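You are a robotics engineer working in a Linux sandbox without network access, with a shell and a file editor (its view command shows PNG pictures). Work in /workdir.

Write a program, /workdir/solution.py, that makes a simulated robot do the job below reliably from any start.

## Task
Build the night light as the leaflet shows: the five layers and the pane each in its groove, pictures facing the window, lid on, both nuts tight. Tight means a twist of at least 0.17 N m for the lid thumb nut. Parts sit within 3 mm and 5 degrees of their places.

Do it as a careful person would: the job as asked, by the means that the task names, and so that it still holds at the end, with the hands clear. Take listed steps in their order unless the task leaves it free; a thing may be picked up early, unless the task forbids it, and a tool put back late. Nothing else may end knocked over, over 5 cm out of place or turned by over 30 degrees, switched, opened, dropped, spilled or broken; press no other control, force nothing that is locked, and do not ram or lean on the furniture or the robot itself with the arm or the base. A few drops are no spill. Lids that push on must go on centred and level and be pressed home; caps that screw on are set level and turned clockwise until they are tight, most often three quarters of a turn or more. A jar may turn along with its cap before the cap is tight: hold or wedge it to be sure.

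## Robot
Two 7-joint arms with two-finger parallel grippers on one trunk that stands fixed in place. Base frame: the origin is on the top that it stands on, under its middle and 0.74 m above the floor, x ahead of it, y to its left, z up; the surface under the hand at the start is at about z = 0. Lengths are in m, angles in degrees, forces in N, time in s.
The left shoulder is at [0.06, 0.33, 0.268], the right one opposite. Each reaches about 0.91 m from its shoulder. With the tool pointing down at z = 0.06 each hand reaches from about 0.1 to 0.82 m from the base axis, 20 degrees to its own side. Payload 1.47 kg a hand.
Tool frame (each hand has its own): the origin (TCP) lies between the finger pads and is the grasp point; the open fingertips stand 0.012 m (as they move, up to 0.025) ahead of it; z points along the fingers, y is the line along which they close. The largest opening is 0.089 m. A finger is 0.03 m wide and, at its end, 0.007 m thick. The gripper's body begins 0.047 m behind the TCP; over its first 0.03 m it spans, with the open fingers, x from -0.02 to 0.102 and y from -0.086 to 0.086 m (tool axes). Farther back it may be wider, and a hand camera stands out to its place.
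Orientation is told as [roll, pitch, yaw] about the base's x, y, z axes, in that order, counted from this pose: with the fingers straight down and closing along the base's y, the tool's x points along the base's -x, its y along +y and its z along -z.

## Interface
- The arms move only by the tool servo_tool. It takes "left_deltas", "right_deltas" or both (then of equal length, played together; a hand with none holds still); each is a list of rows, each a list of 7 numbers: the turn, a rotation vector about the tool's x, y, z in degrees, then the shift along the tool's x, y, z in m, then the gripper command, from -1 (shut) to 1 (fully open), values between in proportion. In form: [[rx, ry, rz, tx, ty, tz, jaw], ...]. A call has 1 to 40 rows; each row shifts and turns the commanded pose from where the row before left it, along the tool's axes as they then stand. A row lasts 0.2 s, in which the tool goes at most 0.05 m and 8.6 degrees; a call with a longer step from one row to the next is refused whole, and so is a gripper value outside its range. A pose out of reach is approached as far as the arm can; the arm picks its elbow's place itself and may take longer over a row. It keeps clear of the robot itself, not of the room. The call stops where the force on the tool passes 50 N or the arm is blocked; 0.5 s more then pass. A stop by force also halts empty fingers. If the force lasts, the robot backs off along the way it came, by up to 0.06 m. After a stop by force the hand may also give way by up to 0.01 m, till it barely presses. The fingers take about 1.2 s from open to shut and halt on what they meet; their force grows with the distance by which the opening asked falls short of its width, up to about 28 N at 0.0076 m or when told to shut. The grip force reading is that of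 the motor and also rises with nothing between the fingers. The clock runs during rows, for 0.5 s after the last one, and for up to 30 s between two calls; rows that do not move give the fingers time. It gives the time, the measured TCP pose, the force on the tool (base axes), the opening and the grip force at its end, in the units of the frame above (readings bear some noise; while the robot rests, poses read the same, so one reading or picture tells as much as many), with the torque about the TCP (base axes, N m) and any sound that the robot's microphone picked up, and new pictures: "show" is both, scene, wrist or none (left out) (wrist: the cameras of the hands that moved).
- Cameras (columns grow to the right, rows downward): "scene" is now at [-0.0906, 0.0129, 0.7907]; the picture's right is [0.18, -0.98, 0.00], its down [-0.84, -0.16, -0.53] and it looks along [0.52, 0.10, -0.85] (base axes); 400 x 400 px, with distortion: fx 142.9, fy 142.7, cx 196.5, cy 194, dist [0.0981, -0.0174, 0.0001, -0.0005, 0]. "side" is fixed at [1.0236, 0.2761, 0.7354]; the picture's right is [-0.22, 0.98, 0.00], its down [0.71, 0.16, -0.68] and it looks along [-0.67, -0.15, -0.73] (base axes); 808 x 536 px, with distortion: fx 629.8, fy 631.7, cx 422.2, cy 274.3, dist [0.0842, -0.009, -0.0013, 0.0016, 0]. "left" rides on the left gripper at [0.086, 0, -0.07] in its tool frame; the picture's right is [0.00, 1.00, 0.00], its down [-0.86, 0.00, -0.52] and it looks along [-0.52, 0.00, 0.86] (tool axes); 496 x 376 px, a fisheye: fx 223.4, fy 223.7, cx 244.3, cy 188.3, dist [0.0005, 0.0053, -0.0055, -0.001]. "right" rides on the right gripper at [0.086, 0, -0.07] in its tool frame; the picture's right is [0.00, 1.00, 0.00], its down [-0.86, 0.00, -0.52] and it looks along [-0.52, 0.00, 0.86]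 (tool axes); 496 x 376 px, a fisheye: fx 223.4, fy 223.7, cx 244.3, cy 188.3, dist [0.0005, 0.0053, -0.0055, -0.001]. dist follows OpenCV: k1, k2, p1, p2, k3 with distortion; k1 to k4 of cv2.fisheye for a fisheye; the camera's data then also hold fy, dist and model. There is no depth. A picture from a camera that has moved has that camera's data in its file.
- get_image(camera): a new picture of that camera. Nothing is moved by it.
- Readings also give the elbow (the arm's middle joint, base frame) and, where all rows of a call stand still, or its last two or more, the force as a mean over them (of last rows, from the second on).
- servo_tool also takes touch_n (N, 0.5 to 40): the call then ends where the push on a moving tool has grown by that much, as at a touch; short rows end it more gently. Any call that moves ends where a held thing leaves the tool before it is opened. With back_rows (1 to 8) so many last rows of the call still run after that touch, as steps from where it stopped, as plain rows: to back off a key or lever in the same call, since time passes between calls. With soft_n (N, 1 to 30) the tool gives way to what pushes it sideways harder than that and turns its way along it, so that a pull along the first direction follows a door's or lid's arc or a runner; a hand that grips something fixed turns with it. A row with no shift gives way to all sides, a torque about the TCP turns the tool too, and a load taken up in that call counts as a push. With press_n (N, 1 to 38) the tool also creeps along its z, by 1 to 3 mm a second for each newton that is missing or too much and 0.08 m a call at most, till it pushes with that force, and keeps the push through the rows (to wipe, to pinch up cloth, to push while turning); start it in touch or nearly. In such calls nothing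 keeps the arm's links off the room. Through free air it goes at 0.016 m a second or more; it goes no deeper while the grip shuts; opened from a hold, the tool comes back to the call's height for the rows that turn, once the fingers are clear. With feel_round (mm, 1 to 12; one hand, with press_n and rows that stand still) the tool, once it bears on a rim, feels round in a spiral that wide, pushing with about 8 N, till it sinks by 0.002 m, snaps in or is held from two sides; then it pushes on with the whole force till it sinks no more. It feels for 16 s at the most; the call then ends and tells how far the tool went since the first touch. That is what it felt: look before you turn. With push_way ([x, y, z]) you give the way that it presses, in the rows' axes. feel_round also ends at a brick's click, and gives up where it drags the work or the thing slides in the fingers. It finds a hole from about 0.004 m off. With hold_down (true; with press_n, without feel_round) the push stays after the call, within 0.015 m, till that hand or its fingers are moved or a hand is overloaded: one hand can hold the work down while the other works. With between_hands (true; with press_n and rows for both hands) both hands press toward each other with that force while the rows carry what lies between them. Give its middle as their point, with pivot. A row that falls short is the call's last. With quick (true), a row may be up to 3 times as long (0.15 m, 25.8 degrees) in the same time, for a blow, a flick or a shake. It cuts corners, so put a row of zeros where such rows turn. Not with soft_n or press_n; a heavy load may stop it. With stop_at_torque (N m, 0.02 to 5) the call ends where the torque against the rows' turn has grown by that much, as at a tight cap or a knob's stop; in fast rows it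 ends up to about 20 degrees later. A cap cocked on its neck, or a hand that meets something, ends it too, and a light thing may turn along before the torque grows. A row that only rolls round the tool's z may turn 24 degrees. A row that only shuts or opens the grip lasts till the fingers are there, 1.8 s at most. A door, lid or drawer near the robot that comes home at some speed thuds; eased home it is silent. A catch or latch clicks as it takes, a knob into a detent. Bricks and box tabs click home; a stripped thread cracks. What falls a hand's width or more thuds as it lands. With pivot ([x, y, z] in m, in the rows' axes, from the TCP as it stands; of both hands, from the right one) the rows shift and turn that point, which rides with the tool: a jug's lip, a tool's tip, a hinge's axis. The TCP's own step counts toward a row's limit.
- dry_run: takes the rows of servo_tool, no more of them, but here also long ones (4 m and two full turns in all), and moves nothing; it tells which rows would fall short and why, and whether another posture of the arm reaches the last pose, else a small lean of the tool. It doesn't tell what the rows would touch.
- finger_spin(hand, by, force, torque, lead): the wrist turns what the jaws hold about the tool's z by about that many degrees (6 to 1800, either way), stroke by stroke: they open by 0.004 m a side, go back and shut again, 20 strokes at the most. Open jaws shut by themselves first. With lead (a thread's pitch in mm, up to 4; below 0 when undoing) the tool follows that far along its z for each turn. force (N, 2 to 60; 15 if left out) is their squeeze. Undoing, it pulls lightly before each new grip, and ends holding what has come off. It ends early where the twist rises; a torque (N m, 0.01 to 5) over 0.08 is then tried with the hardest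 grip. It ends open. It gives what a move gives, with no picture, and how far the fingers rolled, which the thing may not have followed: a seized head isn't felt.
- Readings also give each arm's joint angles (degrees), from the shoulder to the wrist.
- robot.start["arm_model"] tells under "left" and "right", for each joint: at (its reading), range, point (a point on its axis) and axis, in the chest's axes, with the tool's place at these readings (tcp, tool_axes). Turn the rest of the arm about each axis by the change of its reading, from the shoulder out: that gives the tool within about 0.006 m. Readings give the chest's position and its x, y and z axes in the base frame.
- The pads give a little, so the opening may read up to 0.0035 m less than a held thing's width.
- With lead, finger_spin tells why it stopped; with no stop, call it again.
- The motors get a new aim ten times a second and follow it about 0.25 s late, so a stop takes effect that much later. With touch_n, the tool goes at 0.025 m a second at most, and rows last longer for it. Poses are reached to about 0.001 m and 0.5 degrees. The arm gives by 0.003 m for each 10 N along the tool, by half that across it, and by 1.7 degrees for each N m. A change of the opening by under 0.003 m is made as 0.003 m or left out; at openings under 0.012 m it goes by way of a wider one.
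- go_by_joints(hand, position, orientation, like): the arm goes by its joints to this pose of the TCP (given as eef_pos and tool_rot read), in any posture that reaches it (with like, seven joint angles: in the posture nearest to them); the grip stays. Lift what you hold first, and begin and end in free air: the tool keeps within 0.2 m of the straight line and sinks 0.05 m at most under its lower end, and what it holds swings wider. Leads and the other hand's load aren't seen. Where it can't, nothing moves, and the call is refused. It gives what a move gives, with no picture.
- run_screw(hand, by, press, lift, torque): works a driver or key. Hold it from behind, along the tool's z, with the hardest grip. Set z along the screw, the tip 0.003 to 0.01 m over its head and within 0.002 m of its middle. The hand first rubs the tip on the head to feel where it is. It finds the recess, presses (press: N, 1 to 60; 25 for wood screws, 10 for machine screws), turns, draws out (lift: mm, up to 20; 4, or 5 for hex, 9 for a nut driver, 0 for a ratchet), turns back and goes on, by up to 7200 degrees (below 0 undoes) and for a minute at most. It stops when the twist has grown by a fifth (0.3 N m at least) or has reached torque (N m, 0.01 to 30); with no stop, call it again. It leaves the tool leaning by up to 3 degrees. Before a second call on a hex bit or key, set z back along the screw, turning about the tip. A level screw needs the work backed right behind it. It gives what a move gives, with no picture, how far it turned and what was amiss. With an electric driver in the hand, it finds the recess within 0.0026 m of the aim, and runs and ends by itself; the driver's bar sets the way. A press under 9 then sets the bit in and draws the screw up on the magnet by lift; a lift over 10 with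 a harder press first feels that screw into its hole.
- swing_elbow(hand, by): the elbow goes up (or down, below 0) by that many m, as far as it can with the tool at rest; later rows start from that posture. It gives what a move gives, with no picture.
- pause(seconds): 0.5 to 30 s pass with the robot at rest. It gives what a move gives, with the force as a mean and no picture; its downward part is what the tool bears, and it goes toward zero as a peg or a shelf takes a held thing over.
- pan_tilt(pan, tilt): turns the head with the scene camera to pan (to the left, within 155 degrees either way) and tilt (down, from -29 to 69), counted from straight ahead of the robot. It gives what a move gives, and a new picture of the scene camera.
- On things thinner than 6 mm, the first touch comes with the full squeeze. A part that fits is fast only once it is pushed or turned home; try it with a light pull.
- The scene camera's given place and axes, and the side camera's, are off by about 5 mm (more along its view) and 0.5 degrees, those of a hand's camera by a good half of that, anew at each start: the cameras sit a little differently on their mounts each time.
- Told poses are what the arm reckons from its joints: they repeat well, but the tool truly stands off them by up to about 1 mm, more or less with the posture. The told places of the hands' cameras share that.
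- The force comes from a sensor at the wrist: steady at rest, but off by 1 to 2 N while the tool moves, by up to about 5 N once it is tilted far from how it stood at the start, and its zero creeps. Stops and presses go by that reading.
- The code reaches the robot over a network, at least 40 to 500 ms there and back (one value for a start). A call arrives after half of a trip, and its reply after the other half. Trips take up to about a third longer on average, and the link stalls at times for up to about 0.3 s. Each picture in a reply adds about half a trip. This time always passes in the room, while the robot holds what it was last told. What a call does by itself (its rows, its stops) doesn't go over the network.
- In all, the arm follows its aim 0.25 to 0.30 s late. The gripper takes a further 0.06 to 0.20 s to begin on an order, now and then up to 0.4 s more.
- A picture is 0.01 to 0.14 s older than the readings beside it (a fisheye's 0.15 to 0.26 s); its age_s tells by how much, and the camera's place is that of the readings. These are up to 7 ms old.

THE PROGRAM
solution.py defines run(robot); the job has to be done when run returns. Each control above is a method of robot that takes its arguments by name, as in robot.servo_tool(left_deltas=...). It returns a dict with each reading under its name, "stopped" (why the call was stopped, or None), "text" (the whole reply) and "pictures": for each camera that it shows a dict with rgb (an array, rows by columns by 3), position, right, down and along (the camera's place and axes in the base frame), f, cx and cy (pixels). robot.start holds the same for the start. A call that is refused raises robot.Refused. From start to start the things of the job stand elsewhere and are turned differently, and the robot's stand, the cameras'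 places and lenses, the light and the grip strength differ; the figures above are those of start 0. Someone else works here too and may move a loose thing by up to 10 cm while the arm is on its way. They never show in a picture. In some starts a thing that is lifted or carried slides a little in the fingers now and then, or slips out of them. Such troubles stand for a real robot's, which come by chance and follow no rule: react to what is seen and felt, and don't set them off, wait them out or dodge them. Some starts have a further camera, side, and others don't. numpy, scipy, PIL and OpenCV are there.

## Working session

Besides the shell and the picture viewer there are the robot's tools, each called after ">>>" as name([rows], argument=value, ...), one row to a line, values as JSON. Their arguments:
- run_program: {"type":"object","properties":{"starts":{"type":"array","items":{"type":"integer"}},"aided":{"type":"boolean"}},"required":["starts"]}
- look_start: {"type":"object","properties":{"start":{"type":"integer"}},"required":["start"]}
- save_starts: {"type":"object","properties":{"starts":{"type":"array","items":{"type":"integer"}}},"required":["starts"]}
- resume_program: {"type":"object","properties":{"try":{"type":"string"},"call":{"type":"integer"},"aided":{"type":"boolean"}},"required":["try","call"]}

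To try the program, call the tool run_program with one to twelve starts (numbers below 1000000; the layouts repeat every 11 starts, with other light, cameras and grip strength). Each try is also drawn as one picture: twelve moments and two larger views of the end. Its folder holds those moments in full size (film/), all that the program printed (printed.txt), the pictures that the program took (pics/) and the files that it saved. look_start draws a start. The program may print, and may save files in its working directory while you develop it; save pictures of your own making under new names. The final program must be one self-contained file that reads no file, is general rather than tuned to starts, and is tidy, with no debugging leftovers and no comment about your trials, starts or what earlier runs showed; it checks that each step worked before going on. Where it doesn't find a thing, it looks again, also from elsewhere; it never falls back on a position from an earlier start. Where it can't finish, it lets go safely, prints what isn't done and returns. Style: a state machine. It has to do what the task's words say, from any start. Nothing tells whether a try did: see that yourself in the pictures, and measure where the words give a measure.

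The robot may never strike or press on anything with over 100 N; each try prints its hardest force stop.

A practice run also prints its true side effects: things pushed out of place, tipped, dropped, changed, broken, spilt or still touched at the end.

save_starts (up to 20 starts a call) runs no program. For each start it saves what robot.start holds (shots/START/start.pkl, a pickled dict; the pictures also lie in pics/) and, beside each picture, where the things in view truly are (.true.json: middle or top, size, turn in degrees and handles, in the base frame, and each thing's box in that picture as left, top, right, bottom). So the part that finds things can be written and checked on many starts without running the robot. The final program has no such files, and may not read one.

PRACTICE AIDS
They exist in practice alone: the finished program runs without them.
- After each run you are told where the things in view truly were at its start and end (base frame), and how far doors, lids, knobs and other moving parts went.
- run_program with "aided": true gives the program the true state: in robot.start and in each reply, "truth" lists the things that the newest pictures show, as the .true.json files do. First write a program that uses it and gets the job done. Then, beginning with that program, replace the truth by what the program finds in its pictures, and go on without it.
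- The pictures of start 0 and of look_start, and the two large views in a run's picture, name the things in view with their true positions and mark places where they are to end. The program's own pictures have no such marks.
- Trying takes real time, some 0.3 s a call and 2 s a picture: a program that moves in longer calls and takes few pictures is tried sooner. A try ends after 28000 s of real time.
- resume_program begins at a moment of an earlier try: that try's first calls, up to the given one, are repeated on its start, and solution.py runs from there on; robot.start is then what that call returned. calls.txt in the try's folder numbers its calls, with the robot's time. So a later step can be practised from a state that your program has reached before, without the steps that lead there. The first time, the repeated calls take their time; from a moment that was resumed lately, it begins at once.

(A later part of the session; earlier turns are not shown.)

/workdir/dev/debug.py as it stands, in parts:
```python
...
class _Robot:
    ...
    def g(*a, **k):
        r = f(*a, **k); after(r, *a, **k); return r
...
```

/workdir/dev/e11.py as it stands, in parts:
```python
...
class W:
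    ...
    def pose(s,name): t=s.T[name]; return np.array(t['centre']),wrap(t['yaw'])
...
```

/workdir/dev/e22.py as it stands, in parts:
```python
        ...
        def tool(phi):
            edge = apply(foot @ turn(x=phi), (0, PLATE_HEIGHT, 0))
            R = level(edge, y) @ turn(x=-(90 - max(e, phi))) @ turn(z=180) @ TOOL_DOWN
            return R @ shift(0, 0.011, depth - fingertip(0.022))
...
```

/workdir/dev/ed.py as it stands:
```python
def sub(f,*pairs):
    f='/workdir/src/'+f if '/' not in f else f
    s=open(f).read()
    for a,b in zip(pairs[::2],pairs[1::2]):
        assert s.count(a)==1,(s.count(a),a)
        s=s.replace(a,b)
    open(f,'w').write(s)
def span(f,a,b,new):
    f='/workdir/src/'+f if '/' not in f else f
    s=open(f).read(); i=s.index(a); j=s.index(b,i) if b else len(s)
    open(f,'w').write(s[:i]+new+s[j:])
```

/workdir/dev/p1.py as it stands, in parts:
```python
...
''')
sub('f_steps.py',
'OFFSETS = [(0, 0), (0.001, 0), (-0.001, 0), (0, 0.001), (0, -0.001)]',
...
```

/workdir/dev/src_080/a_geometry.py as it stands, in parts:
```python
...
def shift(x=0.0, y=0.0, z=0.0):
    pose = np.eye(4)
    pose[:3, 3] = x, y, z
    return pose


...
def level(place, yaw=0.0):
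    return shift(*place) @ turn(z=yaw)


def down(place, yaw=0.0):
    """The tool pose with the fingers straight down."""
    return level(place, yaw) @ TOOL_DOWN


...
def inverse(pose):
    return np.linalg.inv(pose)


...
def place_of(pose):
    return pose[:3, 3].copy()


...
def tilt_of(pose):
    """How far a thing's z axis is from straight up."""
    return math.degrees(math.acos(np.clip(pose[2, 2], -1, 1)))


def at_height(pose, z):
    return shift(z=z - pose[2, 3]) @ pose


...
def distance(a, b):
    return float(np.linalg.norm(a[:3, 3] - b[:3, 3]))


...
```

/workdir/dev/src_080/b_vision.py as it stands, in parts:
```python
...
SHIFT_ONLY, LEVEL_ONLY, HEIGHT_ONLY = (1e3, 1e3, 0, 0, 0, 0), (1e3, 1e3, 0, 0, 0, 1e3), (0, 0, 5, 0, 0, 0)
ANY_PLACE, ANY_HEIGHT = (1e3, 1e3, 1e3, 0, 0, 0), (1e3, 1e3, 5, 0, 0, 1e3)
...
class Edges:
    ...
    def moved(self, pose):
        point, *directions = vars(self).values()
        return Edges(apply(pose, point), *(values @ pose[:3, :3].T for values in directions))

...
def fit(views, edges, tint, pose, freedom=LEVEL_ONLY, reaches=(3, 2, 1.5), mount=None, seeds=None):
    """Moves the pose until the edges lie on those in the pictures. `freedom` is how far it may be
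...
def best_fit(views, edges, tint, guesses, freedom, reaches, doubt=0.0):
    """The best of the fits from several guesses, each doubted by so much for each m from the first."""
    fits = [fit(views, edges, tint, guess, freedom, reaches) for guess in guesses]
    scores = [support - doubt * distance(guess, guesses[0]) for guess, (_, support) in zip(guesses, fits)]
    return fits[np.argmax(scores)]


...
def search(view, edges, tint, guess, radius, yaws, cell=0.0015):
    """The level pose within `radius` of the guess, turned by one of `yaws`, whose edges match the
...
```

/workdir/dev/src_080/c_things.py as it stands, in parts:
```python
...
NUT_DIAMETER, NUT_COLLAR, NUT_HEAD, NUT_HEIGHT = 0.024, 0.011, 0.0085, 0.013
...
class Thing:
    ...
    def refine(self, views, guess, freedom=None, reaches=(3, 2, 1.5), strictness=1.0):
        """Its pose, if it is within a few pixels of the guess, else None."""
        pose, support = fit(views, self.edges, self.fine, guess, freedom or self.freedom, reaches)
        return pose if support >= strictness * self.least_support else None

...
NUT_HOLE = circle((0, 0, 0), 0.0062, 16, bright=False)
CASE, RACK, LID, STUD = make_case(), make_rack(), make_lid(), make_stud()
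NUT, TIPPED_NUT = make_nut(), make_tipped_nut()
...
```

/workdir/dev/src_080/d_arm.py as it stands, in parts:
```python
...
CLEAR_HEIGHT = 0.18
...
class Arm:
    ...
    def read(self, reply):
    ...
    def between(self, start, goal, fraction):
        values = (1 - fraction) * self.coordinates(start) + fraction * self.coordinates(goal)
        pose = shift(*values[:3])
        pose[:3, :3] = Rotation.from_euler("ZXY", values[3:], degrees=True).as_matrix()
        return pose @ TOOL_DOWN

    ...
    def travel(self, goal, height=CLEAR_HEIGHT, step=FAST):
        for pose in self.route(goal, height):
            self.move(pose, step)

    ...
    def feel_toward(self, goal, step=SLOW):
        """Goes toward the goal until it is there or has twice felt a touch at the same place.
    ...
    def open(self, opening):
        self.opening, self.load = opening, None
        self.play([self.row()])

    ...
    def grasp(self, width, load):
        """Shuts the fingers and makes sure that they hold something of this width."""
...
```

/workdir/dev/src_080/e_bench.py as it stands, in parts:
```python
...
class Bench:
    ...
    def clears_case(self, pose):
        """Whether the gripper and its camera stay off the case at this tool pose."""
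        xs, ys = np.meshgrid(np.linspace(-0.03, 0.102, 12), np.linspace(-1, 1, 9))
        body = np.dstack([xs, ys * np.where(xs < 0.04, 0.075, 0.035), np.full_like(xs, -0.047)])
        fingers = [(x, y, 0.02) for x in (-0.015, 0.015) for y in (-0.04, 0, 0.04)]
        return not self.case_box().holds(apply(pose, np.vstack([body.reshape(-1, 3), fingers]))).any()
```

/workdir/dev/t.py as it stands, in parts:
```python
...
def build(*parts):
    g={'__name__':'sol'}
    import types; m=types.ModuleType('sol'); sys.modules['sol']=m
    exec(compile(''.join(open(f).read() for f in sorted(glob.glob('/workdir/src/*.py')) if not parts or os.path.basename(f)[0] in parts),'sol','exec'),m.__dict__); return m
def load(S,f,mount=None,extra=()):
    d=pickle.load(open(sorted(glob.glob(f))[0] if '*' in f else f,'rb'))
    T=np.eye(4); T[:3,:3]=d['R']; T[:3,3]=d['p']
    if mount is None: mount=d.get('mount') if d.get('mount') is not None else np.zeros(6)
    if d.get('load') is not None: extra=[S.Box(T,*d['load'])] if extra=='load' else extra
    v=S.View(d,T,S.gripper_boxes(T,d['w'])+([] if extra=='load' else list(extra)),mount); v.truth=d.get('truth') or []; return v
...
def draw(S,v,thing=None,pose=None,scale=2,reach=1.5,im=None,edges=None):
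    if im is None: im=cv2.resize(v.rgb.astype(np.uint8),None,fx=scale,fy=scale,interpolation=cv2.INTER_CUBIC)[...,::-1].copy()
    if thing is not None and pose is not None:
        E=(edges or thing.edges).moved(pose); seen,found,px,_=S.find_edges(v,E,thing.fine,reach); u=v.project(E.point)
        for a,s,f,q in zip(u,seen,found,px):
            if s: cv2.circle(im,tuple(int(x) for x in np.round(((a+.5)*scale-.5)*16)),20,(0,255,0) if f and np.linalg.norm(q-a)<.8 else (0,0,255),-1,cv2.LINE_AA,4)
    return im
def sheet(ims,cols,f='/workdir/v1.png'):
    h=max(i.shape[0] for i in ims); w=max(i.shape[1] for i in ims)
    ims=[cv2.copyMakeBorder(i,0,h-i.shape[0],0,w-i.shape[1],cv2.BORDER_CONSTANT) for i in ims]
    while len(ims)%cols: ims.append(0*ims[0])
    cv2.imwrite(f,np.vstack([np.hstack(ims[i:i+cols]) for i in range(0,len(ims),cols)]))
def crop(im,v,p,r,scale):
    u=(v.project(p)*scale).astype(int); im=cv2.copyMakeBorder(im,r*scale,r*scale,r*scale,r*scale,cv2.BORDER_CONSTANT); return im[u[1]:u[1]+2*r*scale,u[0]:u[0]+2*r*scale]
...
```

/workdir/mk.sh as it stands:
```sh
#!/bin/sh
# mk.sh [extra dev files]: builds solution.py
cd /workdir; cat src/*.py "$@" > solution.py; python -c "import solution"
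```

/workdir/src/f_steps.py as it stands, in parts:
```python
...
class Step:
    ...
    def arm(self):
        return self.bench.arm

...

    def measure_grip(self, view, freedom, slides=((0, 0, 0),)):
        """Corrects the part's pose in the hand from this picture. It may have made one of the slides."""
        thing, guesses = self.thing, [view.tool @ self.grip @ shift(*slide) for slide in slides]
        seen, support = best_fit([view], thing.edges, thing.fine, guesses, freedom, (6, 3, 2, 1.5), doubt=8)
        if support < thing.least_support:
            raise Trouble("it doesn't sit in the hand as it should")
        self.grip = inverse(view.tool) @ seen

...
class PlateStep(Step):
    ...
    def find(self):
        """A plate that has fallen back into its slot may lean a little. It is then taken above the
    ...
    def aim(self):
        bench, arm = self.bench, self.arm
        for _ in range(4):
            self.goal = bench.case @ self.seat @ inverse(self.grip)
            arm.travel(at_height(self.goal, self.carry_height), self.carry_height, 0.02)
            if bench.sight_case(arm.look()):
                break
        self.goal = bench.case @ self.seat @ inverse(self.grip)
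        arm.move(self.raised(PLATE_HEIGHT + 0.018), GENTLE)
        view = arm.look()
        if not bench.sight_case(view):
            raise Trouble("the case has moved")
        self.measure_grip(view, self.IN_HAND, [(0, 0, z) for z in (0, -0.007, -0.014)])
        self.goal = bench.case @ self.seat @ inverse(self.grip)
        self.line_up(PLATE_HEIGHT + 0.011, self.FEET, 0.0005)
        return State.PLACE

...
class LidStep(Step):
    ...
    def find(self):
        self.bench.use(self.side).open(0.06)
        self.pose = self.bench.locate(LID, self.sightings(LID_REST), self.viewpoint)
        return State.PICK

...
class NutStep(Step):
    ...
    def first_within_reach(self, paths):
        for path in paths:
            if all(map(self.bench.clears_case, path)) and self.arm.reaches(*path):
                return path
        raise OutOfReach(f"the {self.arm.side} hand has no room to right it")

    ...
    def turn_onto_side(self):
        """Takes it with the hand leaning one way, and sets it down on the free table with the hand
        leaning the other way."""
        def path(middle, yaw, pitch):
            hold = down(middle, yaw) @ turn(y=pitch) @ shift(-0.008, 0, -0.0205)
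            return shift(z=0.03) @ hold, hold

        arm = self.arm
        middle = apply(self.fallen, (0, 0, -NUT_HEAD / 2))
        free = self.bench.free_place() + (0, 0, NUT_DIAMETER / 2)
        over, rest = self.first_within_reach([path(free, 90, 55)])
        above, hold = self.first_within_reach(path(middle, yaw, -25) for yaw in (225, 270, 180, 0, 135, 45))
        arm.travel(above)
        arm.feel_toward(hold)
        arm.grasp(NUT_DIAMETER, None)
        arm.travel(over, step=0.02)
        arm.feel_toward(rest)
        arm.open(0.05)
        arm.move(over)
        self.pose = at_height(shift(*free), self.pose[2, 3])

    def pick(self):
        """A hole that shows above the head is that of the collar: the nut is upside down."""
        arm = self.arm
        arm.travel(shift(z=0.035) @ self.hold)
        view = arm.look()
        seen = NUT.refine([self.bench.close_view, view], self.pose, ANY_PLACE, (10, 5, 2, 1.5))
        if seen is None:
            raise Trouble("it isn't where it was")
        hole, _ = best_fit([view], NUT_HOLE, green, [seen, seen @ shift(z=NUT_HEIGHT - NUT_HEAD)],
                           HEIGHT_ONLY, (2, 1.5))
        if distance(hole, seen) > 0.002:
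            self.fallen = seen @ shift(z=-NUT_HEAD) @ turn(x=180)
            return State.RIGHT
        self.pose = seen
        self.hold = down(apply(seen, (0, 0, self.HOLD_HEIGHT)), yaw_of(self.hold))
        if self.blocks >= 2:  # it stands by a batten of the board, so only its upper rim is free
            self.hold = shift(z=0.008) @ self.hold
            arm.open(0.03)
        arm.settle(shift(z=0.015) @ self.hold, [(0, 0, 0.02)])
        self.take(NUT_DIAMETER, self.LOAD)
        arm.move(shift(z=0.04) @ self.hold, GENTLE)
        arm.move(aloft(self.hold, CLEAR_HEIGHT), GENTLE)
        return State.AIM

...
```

```bash
cd /workdir/dev && cat ../src/b_vision.py | sed -n 65,400p; python - <<'E'
from t import *
S=build('a','b','c'); ims=[]
for n in (56,57,58,60):
    v=load(S,'/workdir/runs/085_start143/v%03d.pkl'%n); g=S.level((0.265,0.217,0.019))
    p=S.TIPPED_NUT.find(v,g,0.02); print(n,None if p is None else (S.place_of(p),S.tilt_of(p),S.fit([v],S.TIPPED_NUT.edges,S.TIPPED_NUT.fine,p,S.TIPPED_NUT.freedom,(1.5,))[1]))
    ims.append(crop(draw(S,v,S.TIPPED_NUT,p,4),v,np.array([0.265,0.217,0.015]),35,4))
sheet(ims,4)
E
```

```text
class View:
    """A picture of a hand camera, with the poses of the camera and the tool at that time."""

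    def __init__(self, picture, tool, blockers, mount):
        self.rgb = np.asarray(picture["rgb"], np.float32)
        self.focal = np.array([picture["f"], picture["fy"]])
        self.centre = np.array([picture["cx"], picture["cy"]])
        self.dist = picture["dist"]
        axes = np.array([picture["right"], picture["down"], picture["along"]]).T
        self.told = shift(*picture["position"])
        self.told[:3, :3] = Rotation.from_matrix(axes).as_matrix()
        self.tool = tool
        self.blockers = blockers
        self.remount(mount)

    def remount(self, mount):
        """Applies the measured error of the camera's mount."""
        self.pose = nudge(self.told, mount)
        self.eye = place_of(self.pose)

    def past(self, *boxes):
        """The same picture, without what lies in or behind these boxes."""
        view = copy.copy(self)
        view.blockers = [*self.blockers, *boxes]
        return view

    def project(self, points):
        local = (np.asarray(points, float) - self.eye) @ self.pose[:3, :3]
        radius = np.hypot(local[..., 0], local[..., 1]) + 1e-12
        theta = np.arctan2(radius, local[..., 2])
        bent = theta * np.polyval([*self.dist[3::-1], 1.0], theta ** 2)
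        return self.centre + self.focal * local[..., :2] * (bent / radius)[..., None]

    def sees(self, points):
        """Which points are in the picture and not behind a blocker."""
        pixels = self.project(points)
        size = np.array(self.rgb.shape[1::-1])
        seen = np.all((pixels > 4) & (pixels < size - 5), axis=-1)
        seen &= np.linalg.norm(pixels - self.centre, axis=-1) < size[0] / 2 - 12
        for box in self.blockers:
            seen &= ~box.hides(self.eye, points)
        return seen

    def pick(self, pixels):
        """The colours at these pixel positions."""
        flat = np.asarray(pixels, np.float32).reshape(-1, pixels.shape[-2], 2)
        colours = cv2.remap(self.rgb, flat, None, cv2.INTER_CUBIC, borderMode=cv2.BORDER_REPLICATE)
        return colours.reshape(*pixels.shape[:-1], 3)

    def colours(self, points):
        return self.pick(self.project(points))


@dataclass
class Edges:
    """Points on a thing's edges, in its own frame. Across each, along `rise`, the thing's tint
    grows. An edge shows from in front of its `face`, and only from behind its `side`, if any."""
    point: np.ndarray
    along: np.ndarray
    rise: np.ndarray
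    face: np.ndarray
    side: np.ndarray

    def __add__(self, other):
        return Edges(*(np.vstack(pair) for pair in zip(vars(self).values(), vars(other).values())))

    def __getitem__(self, chosen):
        return Edges(*(values[chosen] for values in vars(self).values()))

    def moved(self, pose):
        point, *directions = vars(self).values()
        return Edges(apply(pose, point), *(values @ pose[:3, :3].T for values in directions))

    def shown(self, view):
        to_eye = view.eye - self.point
        facing = (np.sum(to_eye * self.face, axis=1) > 0) & (np.sum(to_eye * self.side, axis=1) <= 0)
        return facing & view.sees(self.point)


def flat_edges(points, outward, bright, solid):
    """Edges round a level face that is brighter or darker than what surrounds it. The sides of a
    solid look like its face, so its edges show only as its silhouette."""
    points, outward = np.array(points, float), np.array(outward, float)
    up = np.tile((0.0, 0.0, 1.0), (len(points), 1))
    return Edges(points, np.cross(outward, up), -outward if bright else outward, up, outward * solid)


def rectangle(centre, size, spacing, bright=True, solid=True, margin=0.002):
    points, outward = [], []
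    for axis in (0, 1):
        reach = max(size[1 - axis] / 2 - margin, 0)
        for offset in np.linspace(-reach, reach, max(2, round(2 * reach / spacing) + 1)):
            for sign in (-1, 1):
                normal = sign * np.eye(3)[axis]
                points.append(centre + normal * size[axis] / 2 + offset * np.eye(3)[1 - axis])
                outward.append(normal)
    return flat_edges(points, outward, bright, solid)


def circle(centre, diameter, count, bright=True, solid=False):
    angles = np.linspace(0, 2 * math.pi, count, endpoint=False)
    outward = np.stack([np.cos(angles), np.sin(angles), 0 * angles], axis=1)
    return flat_edges(centre + outward * diameter / 2, outward, bright, solid)


def cylinder(top, bottom, diameter, count):
    """The silhouette of an upright cylinder between two heights, seen from above."""
    foot = circle((0, 0, bottom), diameter, count)
    foot.face = -foot.rise
    return circle((0, 0, top), diameter, count, solid=True) + foot


def block(size, spacing):
    """The silhouette, from any side, of a box that hangs from the origin."""
    faces = []
    for face in (turn(), turn(x=90), turn(x=180), turn(x=-90), turn(y=90), turn(y=-90)):
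        x, y, z = np.abs(size @ face[:3, :3])
        faces.append(rectangle((0, 0, z / 2), (x, y), spacing).moved(shift(z=-size[2] / 2) @ face))
    return sum(faces[1:], faces[0])


def drum(top, bottom, diameter, count):
    """The silhouette, from any side, of a cylinder between two heights."""
    ring = circle((0, 0, 0), diameter, count)
    outward, up = -ring.rise, ring.face
    before, after = (apply(turn(z=sign * 180 / count), outward) for sign in (-1, 1))
    creases = [(top, outward, up), (bottom, outward, -up)]
    creases += [(height, before, after) for height in np.arange(bottom + 0.0015, top - 0.001, 0.0015)]
    parts = [Edges(ring.point + (0, 0, height), np.cross(a, b), -a - b, *faces)
             for height, a, b in creases for faces in ((a, b), (b, a))]
    return sum(parts[1:], parts[0])


def find_edges(view, edges, tint, reach):
    """Searches across each edge, up to `reach` pixels. Returns which edges are in view, which of
    all were found, and for each the pixel found and the direction across."""
    pixels = view.project(edges.point)
    along = view.project(edges.point + 1e-4 * edges.along) - pixels
    along /= np.linalg.norm(along, axis=1, keepdims=True) + 1e-12
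    across = along[:, ::-1] * (-1, 1)
    rise = view.project(edges.point + 1e-4 * edges.rise) - pixels
    across *= np.sign(np.sum(rise * across, axis=1, keepdims=True))
    steps = np.arange(-reach - 1, reach + 1.01, 0.25)
    line = pixels[:, None] + steps[:, None] * across[:, None]
    colours = sum(view.pick(line + k * along[:, None]) for k in (-0.8, 0, 0.8)) / 3
    slope = 4 * gaussian_filter1d(tint(colours), 2, axis=1, order=1, mode="nearest")
    best = np.argmax(slope[:, 4:-4], axis=1) + 4
    before, peak, after = (slope[np.arange(len(best)), best + k] for k in (-1, 0, 1))
    offset = steps[best] + np.clip((before - after) / (before - 2 * peak + after - 1e-9), -2, 2) / 8
    seen = edges.shown(view)
    found = seen & (peak >= before) & (peak >= after) & (peak > 4)
    return seen, found, pixels + offset[:, None] * across, across


def fit(views, edges, tint, pose, freedom=LEVEL_ONLY, reaches=(3, 2, 1.5), mount=None, seeds=None):
    """Moves the pose until the edges lie on those in the pictures. `freedom` is how far it may be
    off along each of its axes (mm, degrees). A given `mount` is refined as well, in place, starting
    from `seeds`, the poses that the pictures give one by one.
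    Returns the pose and the share of the visible edges that the worst picture bears out."""
    spread = np.r_[freedom, np.zeros(6) if mount is None else (5, 5, 5, 0.5, 0.5, 0.5)]
    free = spread > 0
    steps = np.r_[np.zeros(6), np.zeros(6) if mount is None else mount]

    def misses(values):
        steps[free] = values
        points = apply(nudge(pose, steps[:6]), edges.point)
        result = []
        for view, (_, found, pixels, across) in zip(views, finds):
            if mount is not None:
                view.remount(steps[6:])
            result.append(np.sum((view.project(points) - pixels) * across, axis=1)[found])
        return result

    def residuals(values):
        return np.concatenate([*misses(values), 0.3 * values / spread[free]])

    for reach in reaches:
        finds = [find_edges(view, edges.moved(seed), tint, reach)
                 for view, seed in zip(views, seeds or [nudge(pose, steps[:6])] * len(views))]
        best = least_squares(residuals, steps[free], loss="soft_l1" if seeds else "cauchy",
                             f_scale=reach / 4, max_nfev=40).x
        support = min(np.sum(np.abs(miss) < 0.8) / max(find[0].sum(), 12)
                      for miss, find in zip(misses(best), finds))
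        seeds = None
    if mount is not None:
        mount[:] = steps[6:]
    return nudge(pose, steps[:6]), support


def best_fit(views, edges, tint, guesses, freedom, reaches, doubt=0.0):
    """The best of the fits from several guesses, each doubted by so much for each m from the first."""
    fits = [fit(views, edges, tint, guess, freedom, reaches) for guess in guesses]
    scores = [support - doubt * distance(guess, guesses[0]) for guess, (_, support) in zip(guesses, fits)]
    return fits[np.argmax(scores)]


def level_grid(view, tint, centre, cells, cell):
    """The tint on a level square round a pose, and where on it the view is free."""
    steps = np.arange(-cells, cells + 1) * cell
    xs, ys = np.meshgrid(steps, steps)
    points = apply(centre, np.dstack([xs, ys, 0 * xs]))
    return np.ascontiguousarray(tint(view.colours(points))), view.sees(points)


def search(view, edges, tint, guess, radius, yaws, cell=0.0015):
    """The level pose within `radius` of the guess, turned by one of `yaws`, whose edges match the
    picture best."""
    size = np.linalg.norm(edges.point[:, :2], axis=1).max() + 3 * cell
    pad, span = math.ceil(size / cell), math.ceil(radius / cell)
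    layers = []
    for height in np.unique(edges.point[:, 2]):
        image, seen = level_grid(view, tint, guess @ shift(z=height), span + pad, cell)
        image = cv2.GaussianBlur(image, (0, 0), 0.8)
        slope = np.dstack([cv2.Sobel(image, -1, 1, 0), cv2.Sobel(image, -1, 0, 1)]) / 8
        slope *= seen[..., None] / (np.linalg.norm(slope, axis=2, keepdims=True) + 6)
        layers.append((slope, edges[edges.point[:, 2] == height]))
    best_score, best = -np.inf, guess
    for yaw in yaws:
        score = np.zeros((2 * span + 1, 2 * span + 1), np.float32)
        for slope, layer in layers:
            turned = layer.moved(turn(z=yaw))
            columns, rows = (np.round(turned.point[:, :2] / cell).astype(int) + pad).T
            kernel = np.zeros((2 * pad + 1, 2 * pad + 1, 2), np.float32)
            np.add.at(kernel, (rows, columns), turned.rise[:, :2])
            score += cv2.matchTemplate(slope, kernel, cv2.TM_CCORR)
        _, top, _, (column, row) = cv2.minMaxLoc(score)
        if top > best_score:
            best_score = top
            best = guess @ level(((column - span) * cell, (row - span) * cell, 0), yaw)
    return best


def spot(view, tint, guess, radius, size, cell=0.0015):
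    """The guess, shifted to the patch of this size that stands out most in the tint."""
    span = math.ceil(radius / cell)
    image, seen = level_grid(view, tint, guess, span, cell)
    inner, outer = (cv2.GaussianBlur(image * seen, (0, 0), share * size / cell) for share in (0.25, 0.6))
    column, row = cv2.minMaxLoc(inner - outer)[3]
    return guess @ shift((column - span) * cell, (row - span) * cell)


def shifts_over(pose, length, width):
    """Shifts on a grid that reaches so far along the pose's x and y."""
    xs, ys = np.meshgrid(np.arange(-length, length + 0.001, 0.005), np.arange(-width, width + 0.001, 0.004))
    return np.c_[xs.ravel(), ys.ravel()] @ pose[:3, :2].T


def best_over(least, matches):
    """The pose of the best of these scores and poses, or None if no score is over the least."""
    return max([(least, None), *matches], key=lambda match: match[0])[1]


def contrast(views, edges, tint, shifts, gap):
    """For each shift, the share of the edges that have more tint just inside than outside."""
    shares = []
    for view in views:
        inside, *outside = (tint(view.colours(shifts[:, None] + edges.point + way * edges.rise))
                            for way in (gap, -gap, -0.008))
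        shares.append(np.tanh((inside - np.maximum(*outside)) / 15).mean(axis=1))
    return np.mean(shares, axis=0)
56 None
57 None
58 (array([0.26, 0.21, 0.01]), 89.99999999999999, np.float64(0.62))
60 (array([0.26, 0.21, 0.01]), 89.99999999999999, np.float64(0.62))
```

View /workdir/v1.png

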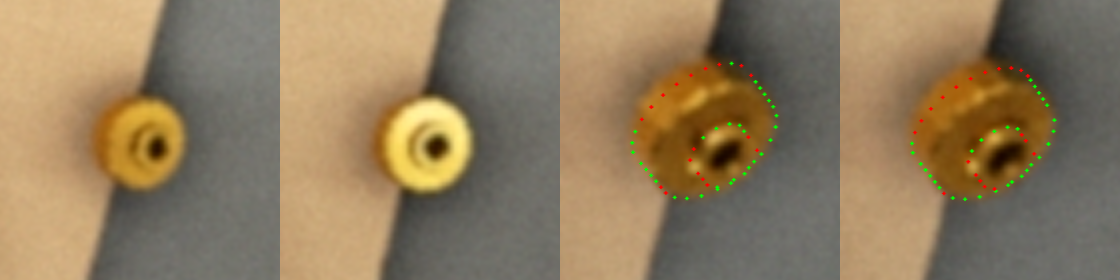

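```bash
cd /workdir/dev && python - <<'E'
import glob,re,collections
ok=[];bad=[];moved=[]
for f in sorted(glob.glob('/workdir/runs/0[5-9]*/log.txt')):
    L=open(f).read().split('\n')
    for i,l in enumerate(L):
        if re.search(r'nut PICK$',l):
            blk=L[i+1:i+8]; 
            n=[x for x in blk if re.search(r'fit nut \[\d+, \d+\]',x)]
            if not n: continue
            s=float(re.search(r'sup (\S+)',n[0]).group(1)); h=[float(re.search(r'sup (\S+)',x).group(1)) for x in blk if 'fit hole' in x]
            t=' '.join(blk)
            if "isn't where" in t: moved.append(s)
            elif 'nut RIGHT' in t: bad.append((s,max(h)))
            elif h: ok.append((max(h),s,f[14:26]))
print(len(ok),sorted(ok)[:8],sorted(o[1] for o in ok)[:8]); print(bad); print(sorted(moved))
from t import *
S=build('a','b','c')
for n in (58,60,62,64):
    vs=[load(S,'/workdir/runs/085_start143/v%03d.pkl'%k) for k in (n-1,n)]
    seen=S.NUT.refine(vs,S.level((0.2651,0.2171,0.0195)),S.ANY_PLACE,(10,5,2,1.5),0.6)
    h,s=S.best_fit(vs[1:],S.NUT_HOLE,S.green,[seen,seen@S.shift(z=0.0045)],S.HEIGHT_ONLY,(2,1.5)); print(n,s,S.distance(h,seen))
ims=[]
for n in (47,49,51):
    v=load(S,'/workdir/runs/085_start143/v%03d.pkl'%n); g=v.tool@S.shift(0,0,0.033)@S.TOOL_DOWN
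    for dz in (0,-0.004,-0.007):
        p,s=S.fit([v],S.LID.edges,S.LID.fine,g@S.shift(z=dz),(5,1,5,.3,.3,.5),(6,3,2,1.5)); print(n,dz,S.place_of(S.inverse(v.tool)@p)*1000,s)
E
grep -h "grip \[" /workdir/runs/0[5-8]*/log.txt | awk '{print}' | python3 -c "
import sys,re
z=[float(re.search(r'\[([^\]]*)\]',l).group(1).split()[2]) for l in sys.stdin]
print(sorted(round(x) for x in z if x>34.5))"
```

```text
127 [(0.88, 0.72, '051_start59/'), (0.94, 0.72, '077_start106'), (0.94, 0.72, '085_start164'), (0.94, 0.88, '080_start152'), (1.0, 0.53, '059_start74/'), (1.0, 0.69, '051_start59/'), (1.0, 0.75, '085_start159'), (1.0, 0.75, '085_start161')] [0.53, 0.69, 0.72, 0.72, 0.72, 0.75, 0.75, 0.78]
[(0.81, 0.5), (1.0, 0.38), (0.91, 0.81), (1.0, 0.56)]
[0.0, 0.0, 0.0, 0.0, 0.0, 0.0, 0.0, 0.0, 0.41, 0.41, 0.41, 0.41, 0.44, 0.44, 0.44, 0.44]
58 0.3125 0.0010512643452910107
60 0.375 0.0013372866264387273
62 0.375 0.00053846598315542
64 0.375 0.0010667817089285506
47 0 [ 1.08 -0.05 39.78] 0.9428571428571428
47 -0.004 [ 1.09 -0.04 39.77] 0.9428571428571428
47 -0.007 [ 1.09 -0.03 39.78] 0.9428571428571428
49 0 [-8.03  0.1  40.13] 0.5087719298245614
49 -0.004 [ 0.88  0.08 39.87] 0.9428571428571428
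49 -0.007 [ 0.88  0.08 39.87] 0.9428571428571428
51 0 [ 0.7   0.04 40.04] 0.8405797101449275
51 -0.004 [ 1.08  0.1  39.84] 0.9571428571428572
51 -0.007 [ 1.08  0.1  39.84] 0.9714285714285714
[35, 35, 35, 35, 35, 36, 37, 38, 38, 39, 40, 40, 40]
```

```bash
cd /workdir/dev && python - <<'E'
from ed import *
sub('f_steps.py','slides=((0, 0, 0),)):','slides=((0, 0, 0), (0, 0, -0.007), (0, 0, -0.014))):',
'self.measure_grip(view, self.IN_HAND, [(0, 0, z) for z in (0, -0.007, -0.014)])','self.measure_grip(view, self.IN_HAND)',
'''        """A hole that shows above the head is that of the collar: the nut is upside down."""
''','''        """Unless its hole shows right in the top of its head, the nut lies upside down or askew."""
''','''self.pose, ANY_PLACE, (10, 5, 2, 1.5))
        if seen is None:''','''self.pose, ANY_PLACE, (10, 5, 2, 1.5), 0.5)
        if seen is None:''',
'''        hole, _ = best_fit([view], NUT_HOLE, green, [seen, seen @ shift(z=NUT_HEIGHT - NUT_HEAD)],
                           HEIGHT_ONLY, (2, 1.5))
        if distance(hole, seen) > 0.002:
''','''        hole, support = best_fit([view], NUT_HOLE, green, [seen, seen @ shift(z=NUT_HEIGHT - NUT_HEAD)],
                                 HEIGHT_ONLY, (2, 1.5))
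        if support < 0.6 or distance(hole, seen) > 0.002:
''',
'''        above, hold = self.first_within_reach(path(middle, yaw, -25) for yaw in (225, 270, 180, 0, 135, 45))
        arm.travel(above)
        arm.feel_toward(hold)
        arm.grasp(NUT_DIAMETER, None)
''','''        yaws = np.roll((225, 270, 180, 0, 135, 45), -self.blocks)
        above, hold = self.first_within_reach(path(middle, yaw, -25) for yaw in yaws)
        arm.travel(above)
        self.blocks += not arm.feel_toward(hold)
        arm.grasp(NUT_DIAMETER, None)
''',
'''        self.pose = at_height(shift(*free), self.pose[2, 3])
''','''        self.pose, self.blocks = at_height(shift(*free), self.pose[2, 3]), 0
''')
E
cd .. && python dev/res.py 085_start143 343 dev/e28.py
```

```text
7 {'left': [-0.13, 0.57, -2.42, -0.15, 0.25, 0.06], 'right': [-0.34, -1.41, -2.25, -0.11, -0.11, -0.35]} (0.4574, 0.1464, -2.1) [0.24630000000000002, 0.1776, 0.0325, 0.2]
```

>>> resume_program(try="085_start143", call=343, aided=true)

```text
start 143: the program ran to its end; ended at 1408 s after 858 calls; force stops 0; side effects: light nut0 on the floor; picture: runs/086_start143/film.png
truly, at the start (base frame, m): night light case middle [0.457, 0.146, 0.066], turned 177.0 degrees; sky layer middle [0.67, 0.134, 0.054], turned -180.0 degrees; mountain layer middle [0.67, 0.02, 0.054], turned -180.0 degrees; forest layer middle [0.67, 0.21, 0.054], turned -180.0 degrees; cottage layer middle [0.67, 0.058, 0.054], turned -180.0 degrees; meadow layer middle [0.67, 0.172, 0.054], turned -180.0 degrees; night light pane middle [0.67, 0.096, 0.054], turned -180.0 degrees; lamp lid middle [0.184, 0.079, 0.03], turned 168.0 degrees; lid thumb nut middle [0.246, 0.178, 0.013], turned 78.0 degrees; lid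 thumb nut middle [0.168, 0.195, 0.013], turned 78.0 degrees; night light leaflet middle [0.458, -0.155, 0.133], turned 172.0 degrees; lamp lid board middle [0.193, 0.123, 0.008], turned 168.0 degrees; layer rack middle [0.67, 0.115, 0.008], turned -180.0 degrees
truly, at the end (base frame, m): night light case middle [0.458, 0.146, 0.066], turned 177.0 degrees; sky layer middle [0.456, 0.108, 0.062], turned 177.0 degrees; mountain layer middle [0.458, 0.123, 0.062], turned 177.0 degrees; forest layer middle [0.458, 0.138, 0.062], turned 177.0 degrees; cottage layer middle [0.459, 0.153, 0.062], turned 177.0 degrees; meadow layer middle [0.46, 0.168, 0.062], turned 177.0 degrees; night light pane middle [0.461, 0.184, 0.062], turned 177.0 degrees; lamp lid middle [0.459, 0.146, 0.126], turned -3.0 degrees; lid thumb nut middle [0.446, -0.031, -0.728], turned -92.0 degrees; lid thumb nut middle [0.539, 0.141, 0.127], turned -119.0 degrees; night light leaflet middle [0.458, -0.155, 0.133], turned 172.0 degrees
first nut, RIGHT: the right hand has no room to right it
first nut, RIGHT: the left hand met something
first nut, RIGHT: the left hand met something
first nut, FIND: the left hand finds no nut within its reach
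second nut, FIND: the right hand finds no nut within its reach
second nut, FIND: the left hand finds no nut within its reach
second nut, FIND: the right hand finds no nut within its reach
second nut, FIND: the left hand finds no nut within its reach
second nut, FIND: the right hand didn't get where it should
second nut, FIND: the left hand finds no nut within its reach
second nut, FIND: the right hand finds no nut within its reach
second nut, FIND: the left hand finds no nut within its reach
second nut, FIND: the right hand finds no nut within its reach
Not done: second nut
```

```bash
cd /workdir; grep -vE "fit (lid|case|hole)|parked|TRUTH (sky|mou|for|cot|mea|night|lamp|layer)" runs/086_start143/log.txt | sed -e 's/stopped in row/row/; s/the force on the tool changed by as much as was asked.*/touch/' | cut -c1-260 | head -95
```

```text
   0.0 #0       TRUTH nut (0.265, 0.218, 0.011) 151
   0.0 #0       TRUTH nut (0.168, 0.195, 0.013) 0
   0.0 #0 first nut FIND
 448.0 #1     jaws 0.05 0.0501 T 0.01
 451.3 #7   look 1 right [332.2 177.  179.8] y-0.0 r[ 0.  -0.1]
 451.3 #7     fit nut [1] [264.7 215.7  19. ] y-0.0 r[0. 0.] sup 0.62 
 453.7 #12   look 2 right [350.4 214.9 180. ] y-0.0 r[ 0.  -0.1]
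 453.7 #12     fit nut [2] [265.3 217.6  19. ] y-0.0 r[0. 0.] sup 1.00 
 453.7 #13 first nut PICK
 457.4 #17   look 3 right [265.4 217.8  67.4] y-0.0 r[ 0.  -0.1]
 457.4 #17     fit nut [2, 3] [265.4 217.5  16. ] y-0.0 r[0. 0.] sup 0.34 
 457.4 #17 first nut RIGHT
 457.4 #18 TROUBLE the right hand has no room to right it -> FIND
 457.4 #18 first nut FIND
 470.8 #24     jaws 0.05 0.0501 T -0.02
 475.0 #29   look 4 left [351.9 217.6 179.8] y-0.0 r[0.  0.1]
 475.0 #29     fit nut [4] [265.5 217.7  19. ] y-0.0 r[0. 0.] sup 1.00 
 475.0 #30 first nut PICK
 478.6 #34   look 5 left [265.8 217.4  67.5] y-0.0 r[0.  0.1]
 478.6 #34     fit nut [4, 5] [265.4 217.8  15. ] y-0.0 r[0. 0.] sup 0.50 
 478.6 #34 first nut RIGHT
 491.1 #40     stop [0.2661, 0.2181, 0.033] [0.1, -24.8, -134.9] F [0.1, 0.5, 1.4] [0.01, -0.01, 0.0] w 0.0501 J7 29.1 row 10 (left hand): touch
 491.1 #40       TRUTH nut (0.266, 0.219, 0.011) 155
 491.1 #40       TRUTH nut (0.168, 0.195, 0.012) 0
 491.9 #41       TRUTH nut (0.266, 0.221, 0.01) 158
 491.9 #41     felt True [266.8 219.3  33.1] y-134.9 r[-24.8   0.1] goal z 32.7
 493.3 #42       TRUTH nut (0.27, 0.22, 0.011) 156
 493.3 #42       TRUTH nut (0.164, 0.197, 0.012) 0
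 493.3 #42     jaws 0.0 0.0255 T 0.0
 494.6 #43     stop [0.2662, 0.2192, 0.1068] [-0.2, -24.6, -134.8] F [0.1, 0.6, 0.8] [-0.02, 0.0, 0.0] w 0.0 J7 36.4 row 5 (left hand): the held thing left the tool; the commanded pose is now the measured one
 494.6 #43       TRUTH nut (0.262, 0.223, 0.011) 156
 494.6 #43       TRUTH nut (0.164, 0.197, 0.013) 0
 494.6 #43 TROUBLE the left hand met something -> FIND
 494.6 #43 first nut FIND
 496.2 #44     jaws 0.05 0.0504 T 0.0
 505.1 #50   look 6 left [351.4 217.9 179.7] y-0.2 r[ 0.  -0.1]
 505.1 #50     fit nut [6] [262.9 223.6  19. ] y-0.0 r[0. 0.] sup 0.91 
 505.1 #51 first nut PICK
 508.8 #55   look 7 left [262.3 223.4  67.4] y-0.2 r[ 0.  -0.1]
 508.8 #55     fit nut [6, 7] [262.8 223.5  14.7] y-0.0 r[0. 0.] sup 0.44 
 508.8 #55 first nut RIGHT
 521.4 #61     stop [0.2632, 0.2243, 0.033] [0.1, -25.0, -134.9] F [0.1, 0.2, 1.2] [0.01, -0.05, 0.0] w 0.0504 J7 26.0 row 10 (left hand): touch
 521.4 #61       TRUTH nut (0.262, 0.224, 0.01) 158
 522.2 #62       TRUTH nut (0.262, 0.225, 0.01) 159
 522.2 #62     felt True [264.2 224.4  33.2] y-134.9 r[-25.    0.1] goal z 32.4
 523.8 #63       TRUTH nut (0.268, 0.226, 0.01) 159
 523.8 #63       TRUTH nut (0.159, 0.199, 0.012) 0
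 523.8 #63     jaws 0.0 0.0249 T -0.03
 526.0 #64       TRUTH nut (0.159, 0.199, 0.013) 0
 532.9 #66       TRUTH nut (0.458, 0.312, 0.045) 117
 535.3 #67     stop [0.458, 0.3372, 0.0269] [0.1, 54.8, 90.2] F [0.1, 0.5, 1.1] [0.07, 0.02, 0.0] w 0.0237 J7 -165.5 row 9 (left hand): touch
 535.3 #67       TRUTH nut (0.458, 0.311, 0.025) 117
 536.3 #68     stop [0.458, 0.3374, 0.0269] [0.0, 55.0, 89.9] F [-0.2, 0.6, 1.3] [0.09, 0.02, 0.0] w 0.0237 J7 -165.6 row 2 (left hand): touch
 536.3 #68       TRUTH nut (0.458, 0.311, 0.025) 116
 536.3 #68     felt False [458.  337.4  26.9] y89.9 r[55.  0.] goal z 17.2
 537.5 #69     jaws 0.05 0.0504 T 0.0
 538.3 #70 first nut FIND
 539.1 #71     jaws 0.05 0.0504 T -0.01
 545.4 #77   look 8 left [543.4 315.7 180.6] y0.2 r[ 0.1 -0.1]
 545.4 #77     fit nut [8] [455.1 297.1  19. ] y-0.0 r[0. 0.] sup 0.72 
 547.5 #82   look 9 left [541.1 297.5 180.1] y0.2 r[ 0.1 -0.1]
 547.5 #82     fit nut [9] [453.9 295.7  19. ] y-0.0 r[0. 0.] sup 0.75 
 547.5 #83 first nut PICK
 552.2 #87   look 10 left [453.8 295.9  67.2] y-0.0 r[0. 0.]
 552.2 #87     fit nut [9, 10] [454.4 295.7   9.9] y-0.0 r[0. 0.] sup 0.84 
 552.2 #87 first nut RIGHT
 566.0 #93     felt True [455.3 296.9  27.5] y-135.0 r[-24.8   0.1] goal z 27.6
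 568.2 #94       TRUTH nut (0.454, 0.296, 0.007) 180
 568.2 #94     jaws 0.0 0.0231 T 0.01
 575.1 #96     stop [0.4577, 0.337, 0.1802] [-0.3, 53.1, 92.8] F [-0.3, 0.2, 0.7] [0.08, 0.0, 0.03] w 0.0 J7 -79.7 heard: thud | row 21 (left hand): the held thing left the tool; the commanded pose is now the measured one
 575.1 #96       TRUTH nut (0.464, 0.514, -0.04) 90
 575.1 #96 TROUBLE the left hand met something -> FIND
 575.1 #96 first nut FIND
 576.7 #97       TRUTH nut (0.447, -0.014, -0.727) 90
 577.5 #98       TRUTH nut (0.446, -0.031, -0.728) 90
 589.1 #102     jaws 0.05 0.0504 T -0.01
 594.2 #107   look 11 left [540.6 295.2 180.6] y-0.0 r[-0.1 -0.1]
 594.2 #107     fit nut [11] [372.2 179.6  19. ] y-0.0 r[0. 0.] sup 0.26 
 594.2 #107     fit nut [9] [453.9 295.7  19. ] y-0.0 r[0. 0.] sup 0.78 
 596.6 #112   look 12 left [540.6 295.2 180.6] y-0.0 r[-0.1 -0.1]
 596.6 #112     fit nut [12] [371.9 178.6  19. ] y-0.0 r[0. 0.] sup 0.32 
 600.9 #116   look 13 left [420.6 149.7 340.5] y89.9 r[-0.  -0.2]
 600.9 #116     fit nut [13] [160.6 197.9  19. ] y-0.0 r[0. 0.] sup 0.47 
 605.0 #126       TRUTH yellow t-shirt (0.846, -0.152, 0.023) None None
 606.0 #128   look 14 left [600.8 130.  260.6] y-180.0 r[-0.1  0.4]
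 606.0 #128     fit nut [14] [655.1 110.5  19. ] y-0.0 r[0. 0.] sup 0.16 
 609.6 #132   look 15 left [301.  149.3 300.2] y-179.7 r[ 0.1 -0.1]
 609.6 #132     fit nut [15] [160. 199.  19.] y-0.0 r[0. 0.] sup 0.44 
 617.1 #144   look 16 left [450.3 279.7 259.3] y-0.1 r[-0.  -0.3]
 617.1 #144     fit nut [16] [670.8  50.2  19. ] y-0.0 r[0. 0.] sup 0.00 
 620.5 #148   look 17 left [300.7 119.3 239.2] y45.2 r[0.1 0. ]
 620.5 #148     fit nut [17] [159.4 199.8  19. ] y-0.0 r[0. 0.] sup 0.97 
 625.1 #161   look 18 left [541.1 295.8 179.7] y-0.0 r[0.1 0.1]
 628.1 #166   look 19 left [539.1 294.2 179.7] y-0.0 r[0.1 0.1]
 636.4 #187   look 20 left [246.9 197.2 178.9] y-0.0 r[0.1 0.1]
```

```bash
cd /workdir/dev && python - <<'E'
from ed import *
sub('f_steps.py','''        arm.grasp(NUT_DIAMETER, None)
        arm.travel(over, step=0.02)
''','''        arm.grasp(NUT_DIAMETER, self.LOAD)
        self.grip = inverse(hold) @ self.pose
        way_is_free = all(self.bench.clears_case(arm.between(above, over, k / 10)) for k in range(11))
        arm.travel(over, above[2, 3] if way_is_free else CLEAR_HEIGHT, 0.02)
''','''        leaning the other way."""''','''        leaning the other way. It is carried low where the case allows."""''')
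E
cd .. && python dev/res.py 085_start143 343 dev/e28.py
```

```text
7 {'left': [-0.13, 0.57, -2.42, -0.15, 0.25, 0.06], 'right': [-0.34, -1.41, -2.25, -0.11, -0.11, -0.35]} (0.4574, 0.1464, -2.1) [0.24630000000000002, 0.1776, 0.0325, 0.2]
```

>>> resume_program(try="085_start143", call=343, aided=true)

```text
start 143: the program ran to its end; ended at 899 s after 205 calls; force stops 0; side effects: none; picture: runs/087_start143/film.png
truly, at the start (base frame, m): night light case middle [0.457, 0.146, 0.066], turned 177.0 degrees; sky layer middle [0.67, 0.134, 0.054], turned -180.0 degrees; mountain layer middle [0.67, 0.02, 0.054], turned -180.0 degrees; forest layer middle [0.67, 0.21, 0.054], turned -180.0 degrees; cottage layer middle [0.67, 0.058, 0.054], turned -180.0 degrees; meadow layer middle [0.67, 0.172, 0.054], turned -180.0 degrees; night light pane middle [0.67, 0.096, 0.054], turned -180.0 degrees; lamp lid middle [0.184, 0.079, 0.03], turned 168.0 degrees; lid thumb nut middle [0.246, 0.178, 0.013], turned 78.0 degrees; lid thumb nut middle [0.168, 0.195, 0.013], turned 78.0 degrees; night light leaflet middle [0.458, -0.155, 0.133], turned 172.0 degrees; lamp lid board middle [0.193, 0.123, 0.008], turned 168.0 degrees; layer rack middle [0.67, 0.115, 0.008], turned -180.0 degrees
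truly, at the end (base frame, m): night light case middle [0.458, 0.145, 0.066], turned 178.0 degrees; lamp lid middle [0.458, 0.146, 0.126], turned -2.0 degrees; lid thumb nut middle [0.539, 0.143, 0.127], turned -176.0 degrees; lid thumb nut middle [0.377, 0.148, 0.127], turned 56.0 degrees; night light leaflet middle [0.458, -0.155, 0.133], turned 172.0 degrees
first nut, RIGHT: the right hand has no room to right it
```

```bash
cd /workdir && grep -vE "fit |look|jaws|parked|settled|yaws|  turn|TRUTH (sky|mou|for|cot|mea|night|lamp|layer)" runs/087_start143/log.txt | sed -e 's/stopped in row/row/; s/the force on the tool changed by as much as was asked.*/touch/' | cut -c1-200 | head -70
```

```text
   0.0 #0       TRUTH nut (0.265, 0.218, 0.011) 151
   0.0 #0       TRUTH nut (0.168, 0.195, 0.013) 0
   0.0 #0 first nut FIND
 453.7 #13 first nut PICK
 457.3 #17 first nut RIGHT
 457.3 #18 TROUBLE the right hand has no room to right it -> FIND
 457.3 #18 first nut FIND
 474.2 #30 first nut PICK
 477.9 #34 first nut RIGHT
 489.9 #40       TRUTH nut (0.265, 0.218, 0.011) 152
 489.9 #40       TRUTH nut (0.168, 0.195, 0.012) 0
 489.9 #40     felt True [265.7 218.4  33.2] y-135.0 r[-24.9  -0.2] goal z 33.3
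 491.5 #41       TRUTH nut (0.271, 0.223, 0.011) 156
 491.5 #41       TRUTH nut (0.163, 0.198, 0.012) 0
 492.5 #42       TRUTH nut (0.269, 0.223, 0.039) 158
 492.5 #42       TRUTH nut (0.163, 0.198, 0.013) 0
 497.3 #43       TRUTH nut (0.457, 0.311, 0.064) 120
 498.1 #44       TRUTH nut (0.457, 0.311, 0.047) 120
 500.7 #45     stop [0.4571, 0.337, 0.027] [-0.4, 54.8, 89.6] F [0.1, 0.6, 1.1] [0.08, 0.03, 0.01] w 0.0237 J7 -120.8 row 10 (left hand): touch
 500.7 #45       TRUTH nut (0.457, 0.311, 0.027) 120
 501.7 #46     stop [0.457, 0.337, 0.027] [-0.4, 54.8, 89.6] F [-0.6, 1.1, 2.6] [0.09, 0.08, -0.02] w 0.0237 J7 -120.7 row 2 (left hand): touch
 501.7 #46     felt False [457. 337.  27.] y89.9 r[54.8 -0.2] goal z 17.2
 503.9 #48 first nut FIND
 523.4 #65 first nut PICK
 527.0 #69 first nut RIGHT
 539.5 #75     felt True [459.8 293.7  28.5] y-134.8 r[-25.3   0. ] goal z 27.1
 541.0 #76       TRUTH nut (0.46, 0.294, 0.007) 180
 542.0 #77       TRUTH nut (0.459, 0.294, 0.036) 180
 546.8 #78       TRUTH nut (0.456, 0.314, 0.055) 100
 547.6 #79       TRUTH nut (0.457, 0.314, 0.045) 100
 550.1 #80     stop [0.4564, 0.3364, 0.0267] [0.3, 55.0, 90.4] F [0.0, 0.4, 1.2] [0.11, 0.0, 0.01] w 0.024 J7 -164.8 row 9 (left hand): touch
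 550.1 #80       TRUTH nut (0.456, 0.314, 0.023) 100
 551.1 #81     stop [0.4562, 0.3366, 0.0267] [0.3, 55.0, 90.4] F [-0.5, 0.5, 1.3] [0.09, 0.0, 0.01] w 0.024 J7 -164.8 row 2 (left hand): touch
 551.1 #81     felt False [456.2 336.6  26.7] y90.2 r[55.   0.2] goal z 17.2
 552.5 #82       TRUTH nut (0.458, 0.333, 0.007) 0
 553.3 #83 first nut FIND
 562.6 #96 first nut PICK
 572.8 #104     felt True [458.2 332.9  26.6] y-0.0 r[0.1 0.1] goal z 26.9
 574.4 #105     grip [ 0.07  0.   13.2 ] [0. 0. 0.]
 575.8 #106       TRUTH nut (0.458, 0.333, 0.046) 0
 578.8 #107 first nut AIM
 588.9 #113       TRUTH yellow t-shirt (0.846, -0.152, 0.023) None None
 590.5 #114 first nut PLACE
 593.0 #115     stop [0.5385, 0.1429, 0.1509] [-0.1, 0.0, 177.4] F [-0.5, 0.2, 1.1] [-0.03, 0.0, 0.0] w 0.0231 J7 9.9 row 9 (left hand): touch
 593.0 #115       TRUTH nut (0.538, 0.143, 0.13) 0
 594.0 #116     stop [0.5385, 0.1429, 0.1509] [0.0, 0.0, 177.9] F [-0.2, 0.2, 1.2] [-0.03, 0.01, -0.04] w 0.0231 J7 10.2 row 2 (left hand): touch
 594.0 #116       TRUTH nut (0.538, 0.143, 0.131) 0
 594.0 #116     felt False [538.5 142.9 150.9] y177.9 r[0. 0.] goal z 147.0
 595.2 #117 first nut RUN_DOWN
 596.0 #118     felt True [538.5 142.9 150.9] y177.9 r[ 0.  -0.1] goal z 151.5
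 657.0 #119     stop [0.5386, 0.1436, 0.1494] [0.9, -0.2, 177.6] F [-0.2, 0.1, 1.0] [0.0, -0.02, -0.01] w 0.0351 J7 -15.1 fingers rolled: 900.0 | strokes: 7
 657.0 #119       TRUTH nut (0.539, 0.144, 0.128) 0
 702.8 #120     stop [0.5384, 0.1434, 0.1472] [1.1, 0.3, 172.5] F [-0.1, -0.3, 1.3] [0.06, -0.01, -0.02] w 0.0351 J7 -20.1 fingers rolled: 523.0 | strokes: 6 | stopped: the twist at the wrist rose to 
 702.8 #120       TRUTH nut (0.539, 0.143, 0.127) 0
 702.8 #120 first nut TIGHTEN
 708.2 #126 first nut CHECK
 728.4 #139 first nut NEXT
 728.4 #139 second nut FIND
 745.3 #163 second nut PICK
 756.3 #172     felt True [163.  197.7  33. ] y-0.1 r[0.2 0. ] goal z 32.7
 757.9 #173     grip [-0.05  0.   13.84] [0. 0. 0.]
 759.5 #174       TRUTH nut (0.163, 0.198, 0.052) 0
 762.5 #175 second nut AIM
 774.0 #183 second nut PLACE
 776.2 #184     stop [0.3773, 0.148, 0.1508] [-0.1, 0.1, -1.6] F [-0.1, -0.4, -0.1] [0.07, -0.03, 0.03] w 0.024 J7 -97.6 row 9 (right hand): touch
 776.2 #184       TRUTH nut (0.377, 0.148, 0.13) 0
 777.5 #185     stop [0.3774, 0.148, 0.1507] [0.0, 0.1, -1.1] F [-0.1, 0.3, -0.1] [0.05, -0.06, 0.01] w 0.0231 J7 -98.1 row 3 (right hand): touch
 777.5 #185     felt False [377.4 148.  150.7] y-1.1 r[0.1 0. ] goal z 146.6
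 778.7 #186 second nut RUN_DOWN
 779.7 #187     felt True [377.3 146.9 151.9] y-1.0 r[-0.4  0.1] goal z 151.5
```

```bash
cd /workdir && ./mk.sh dev/debug.py && cp -r src dev/src_087
```

```text
(no output)
```

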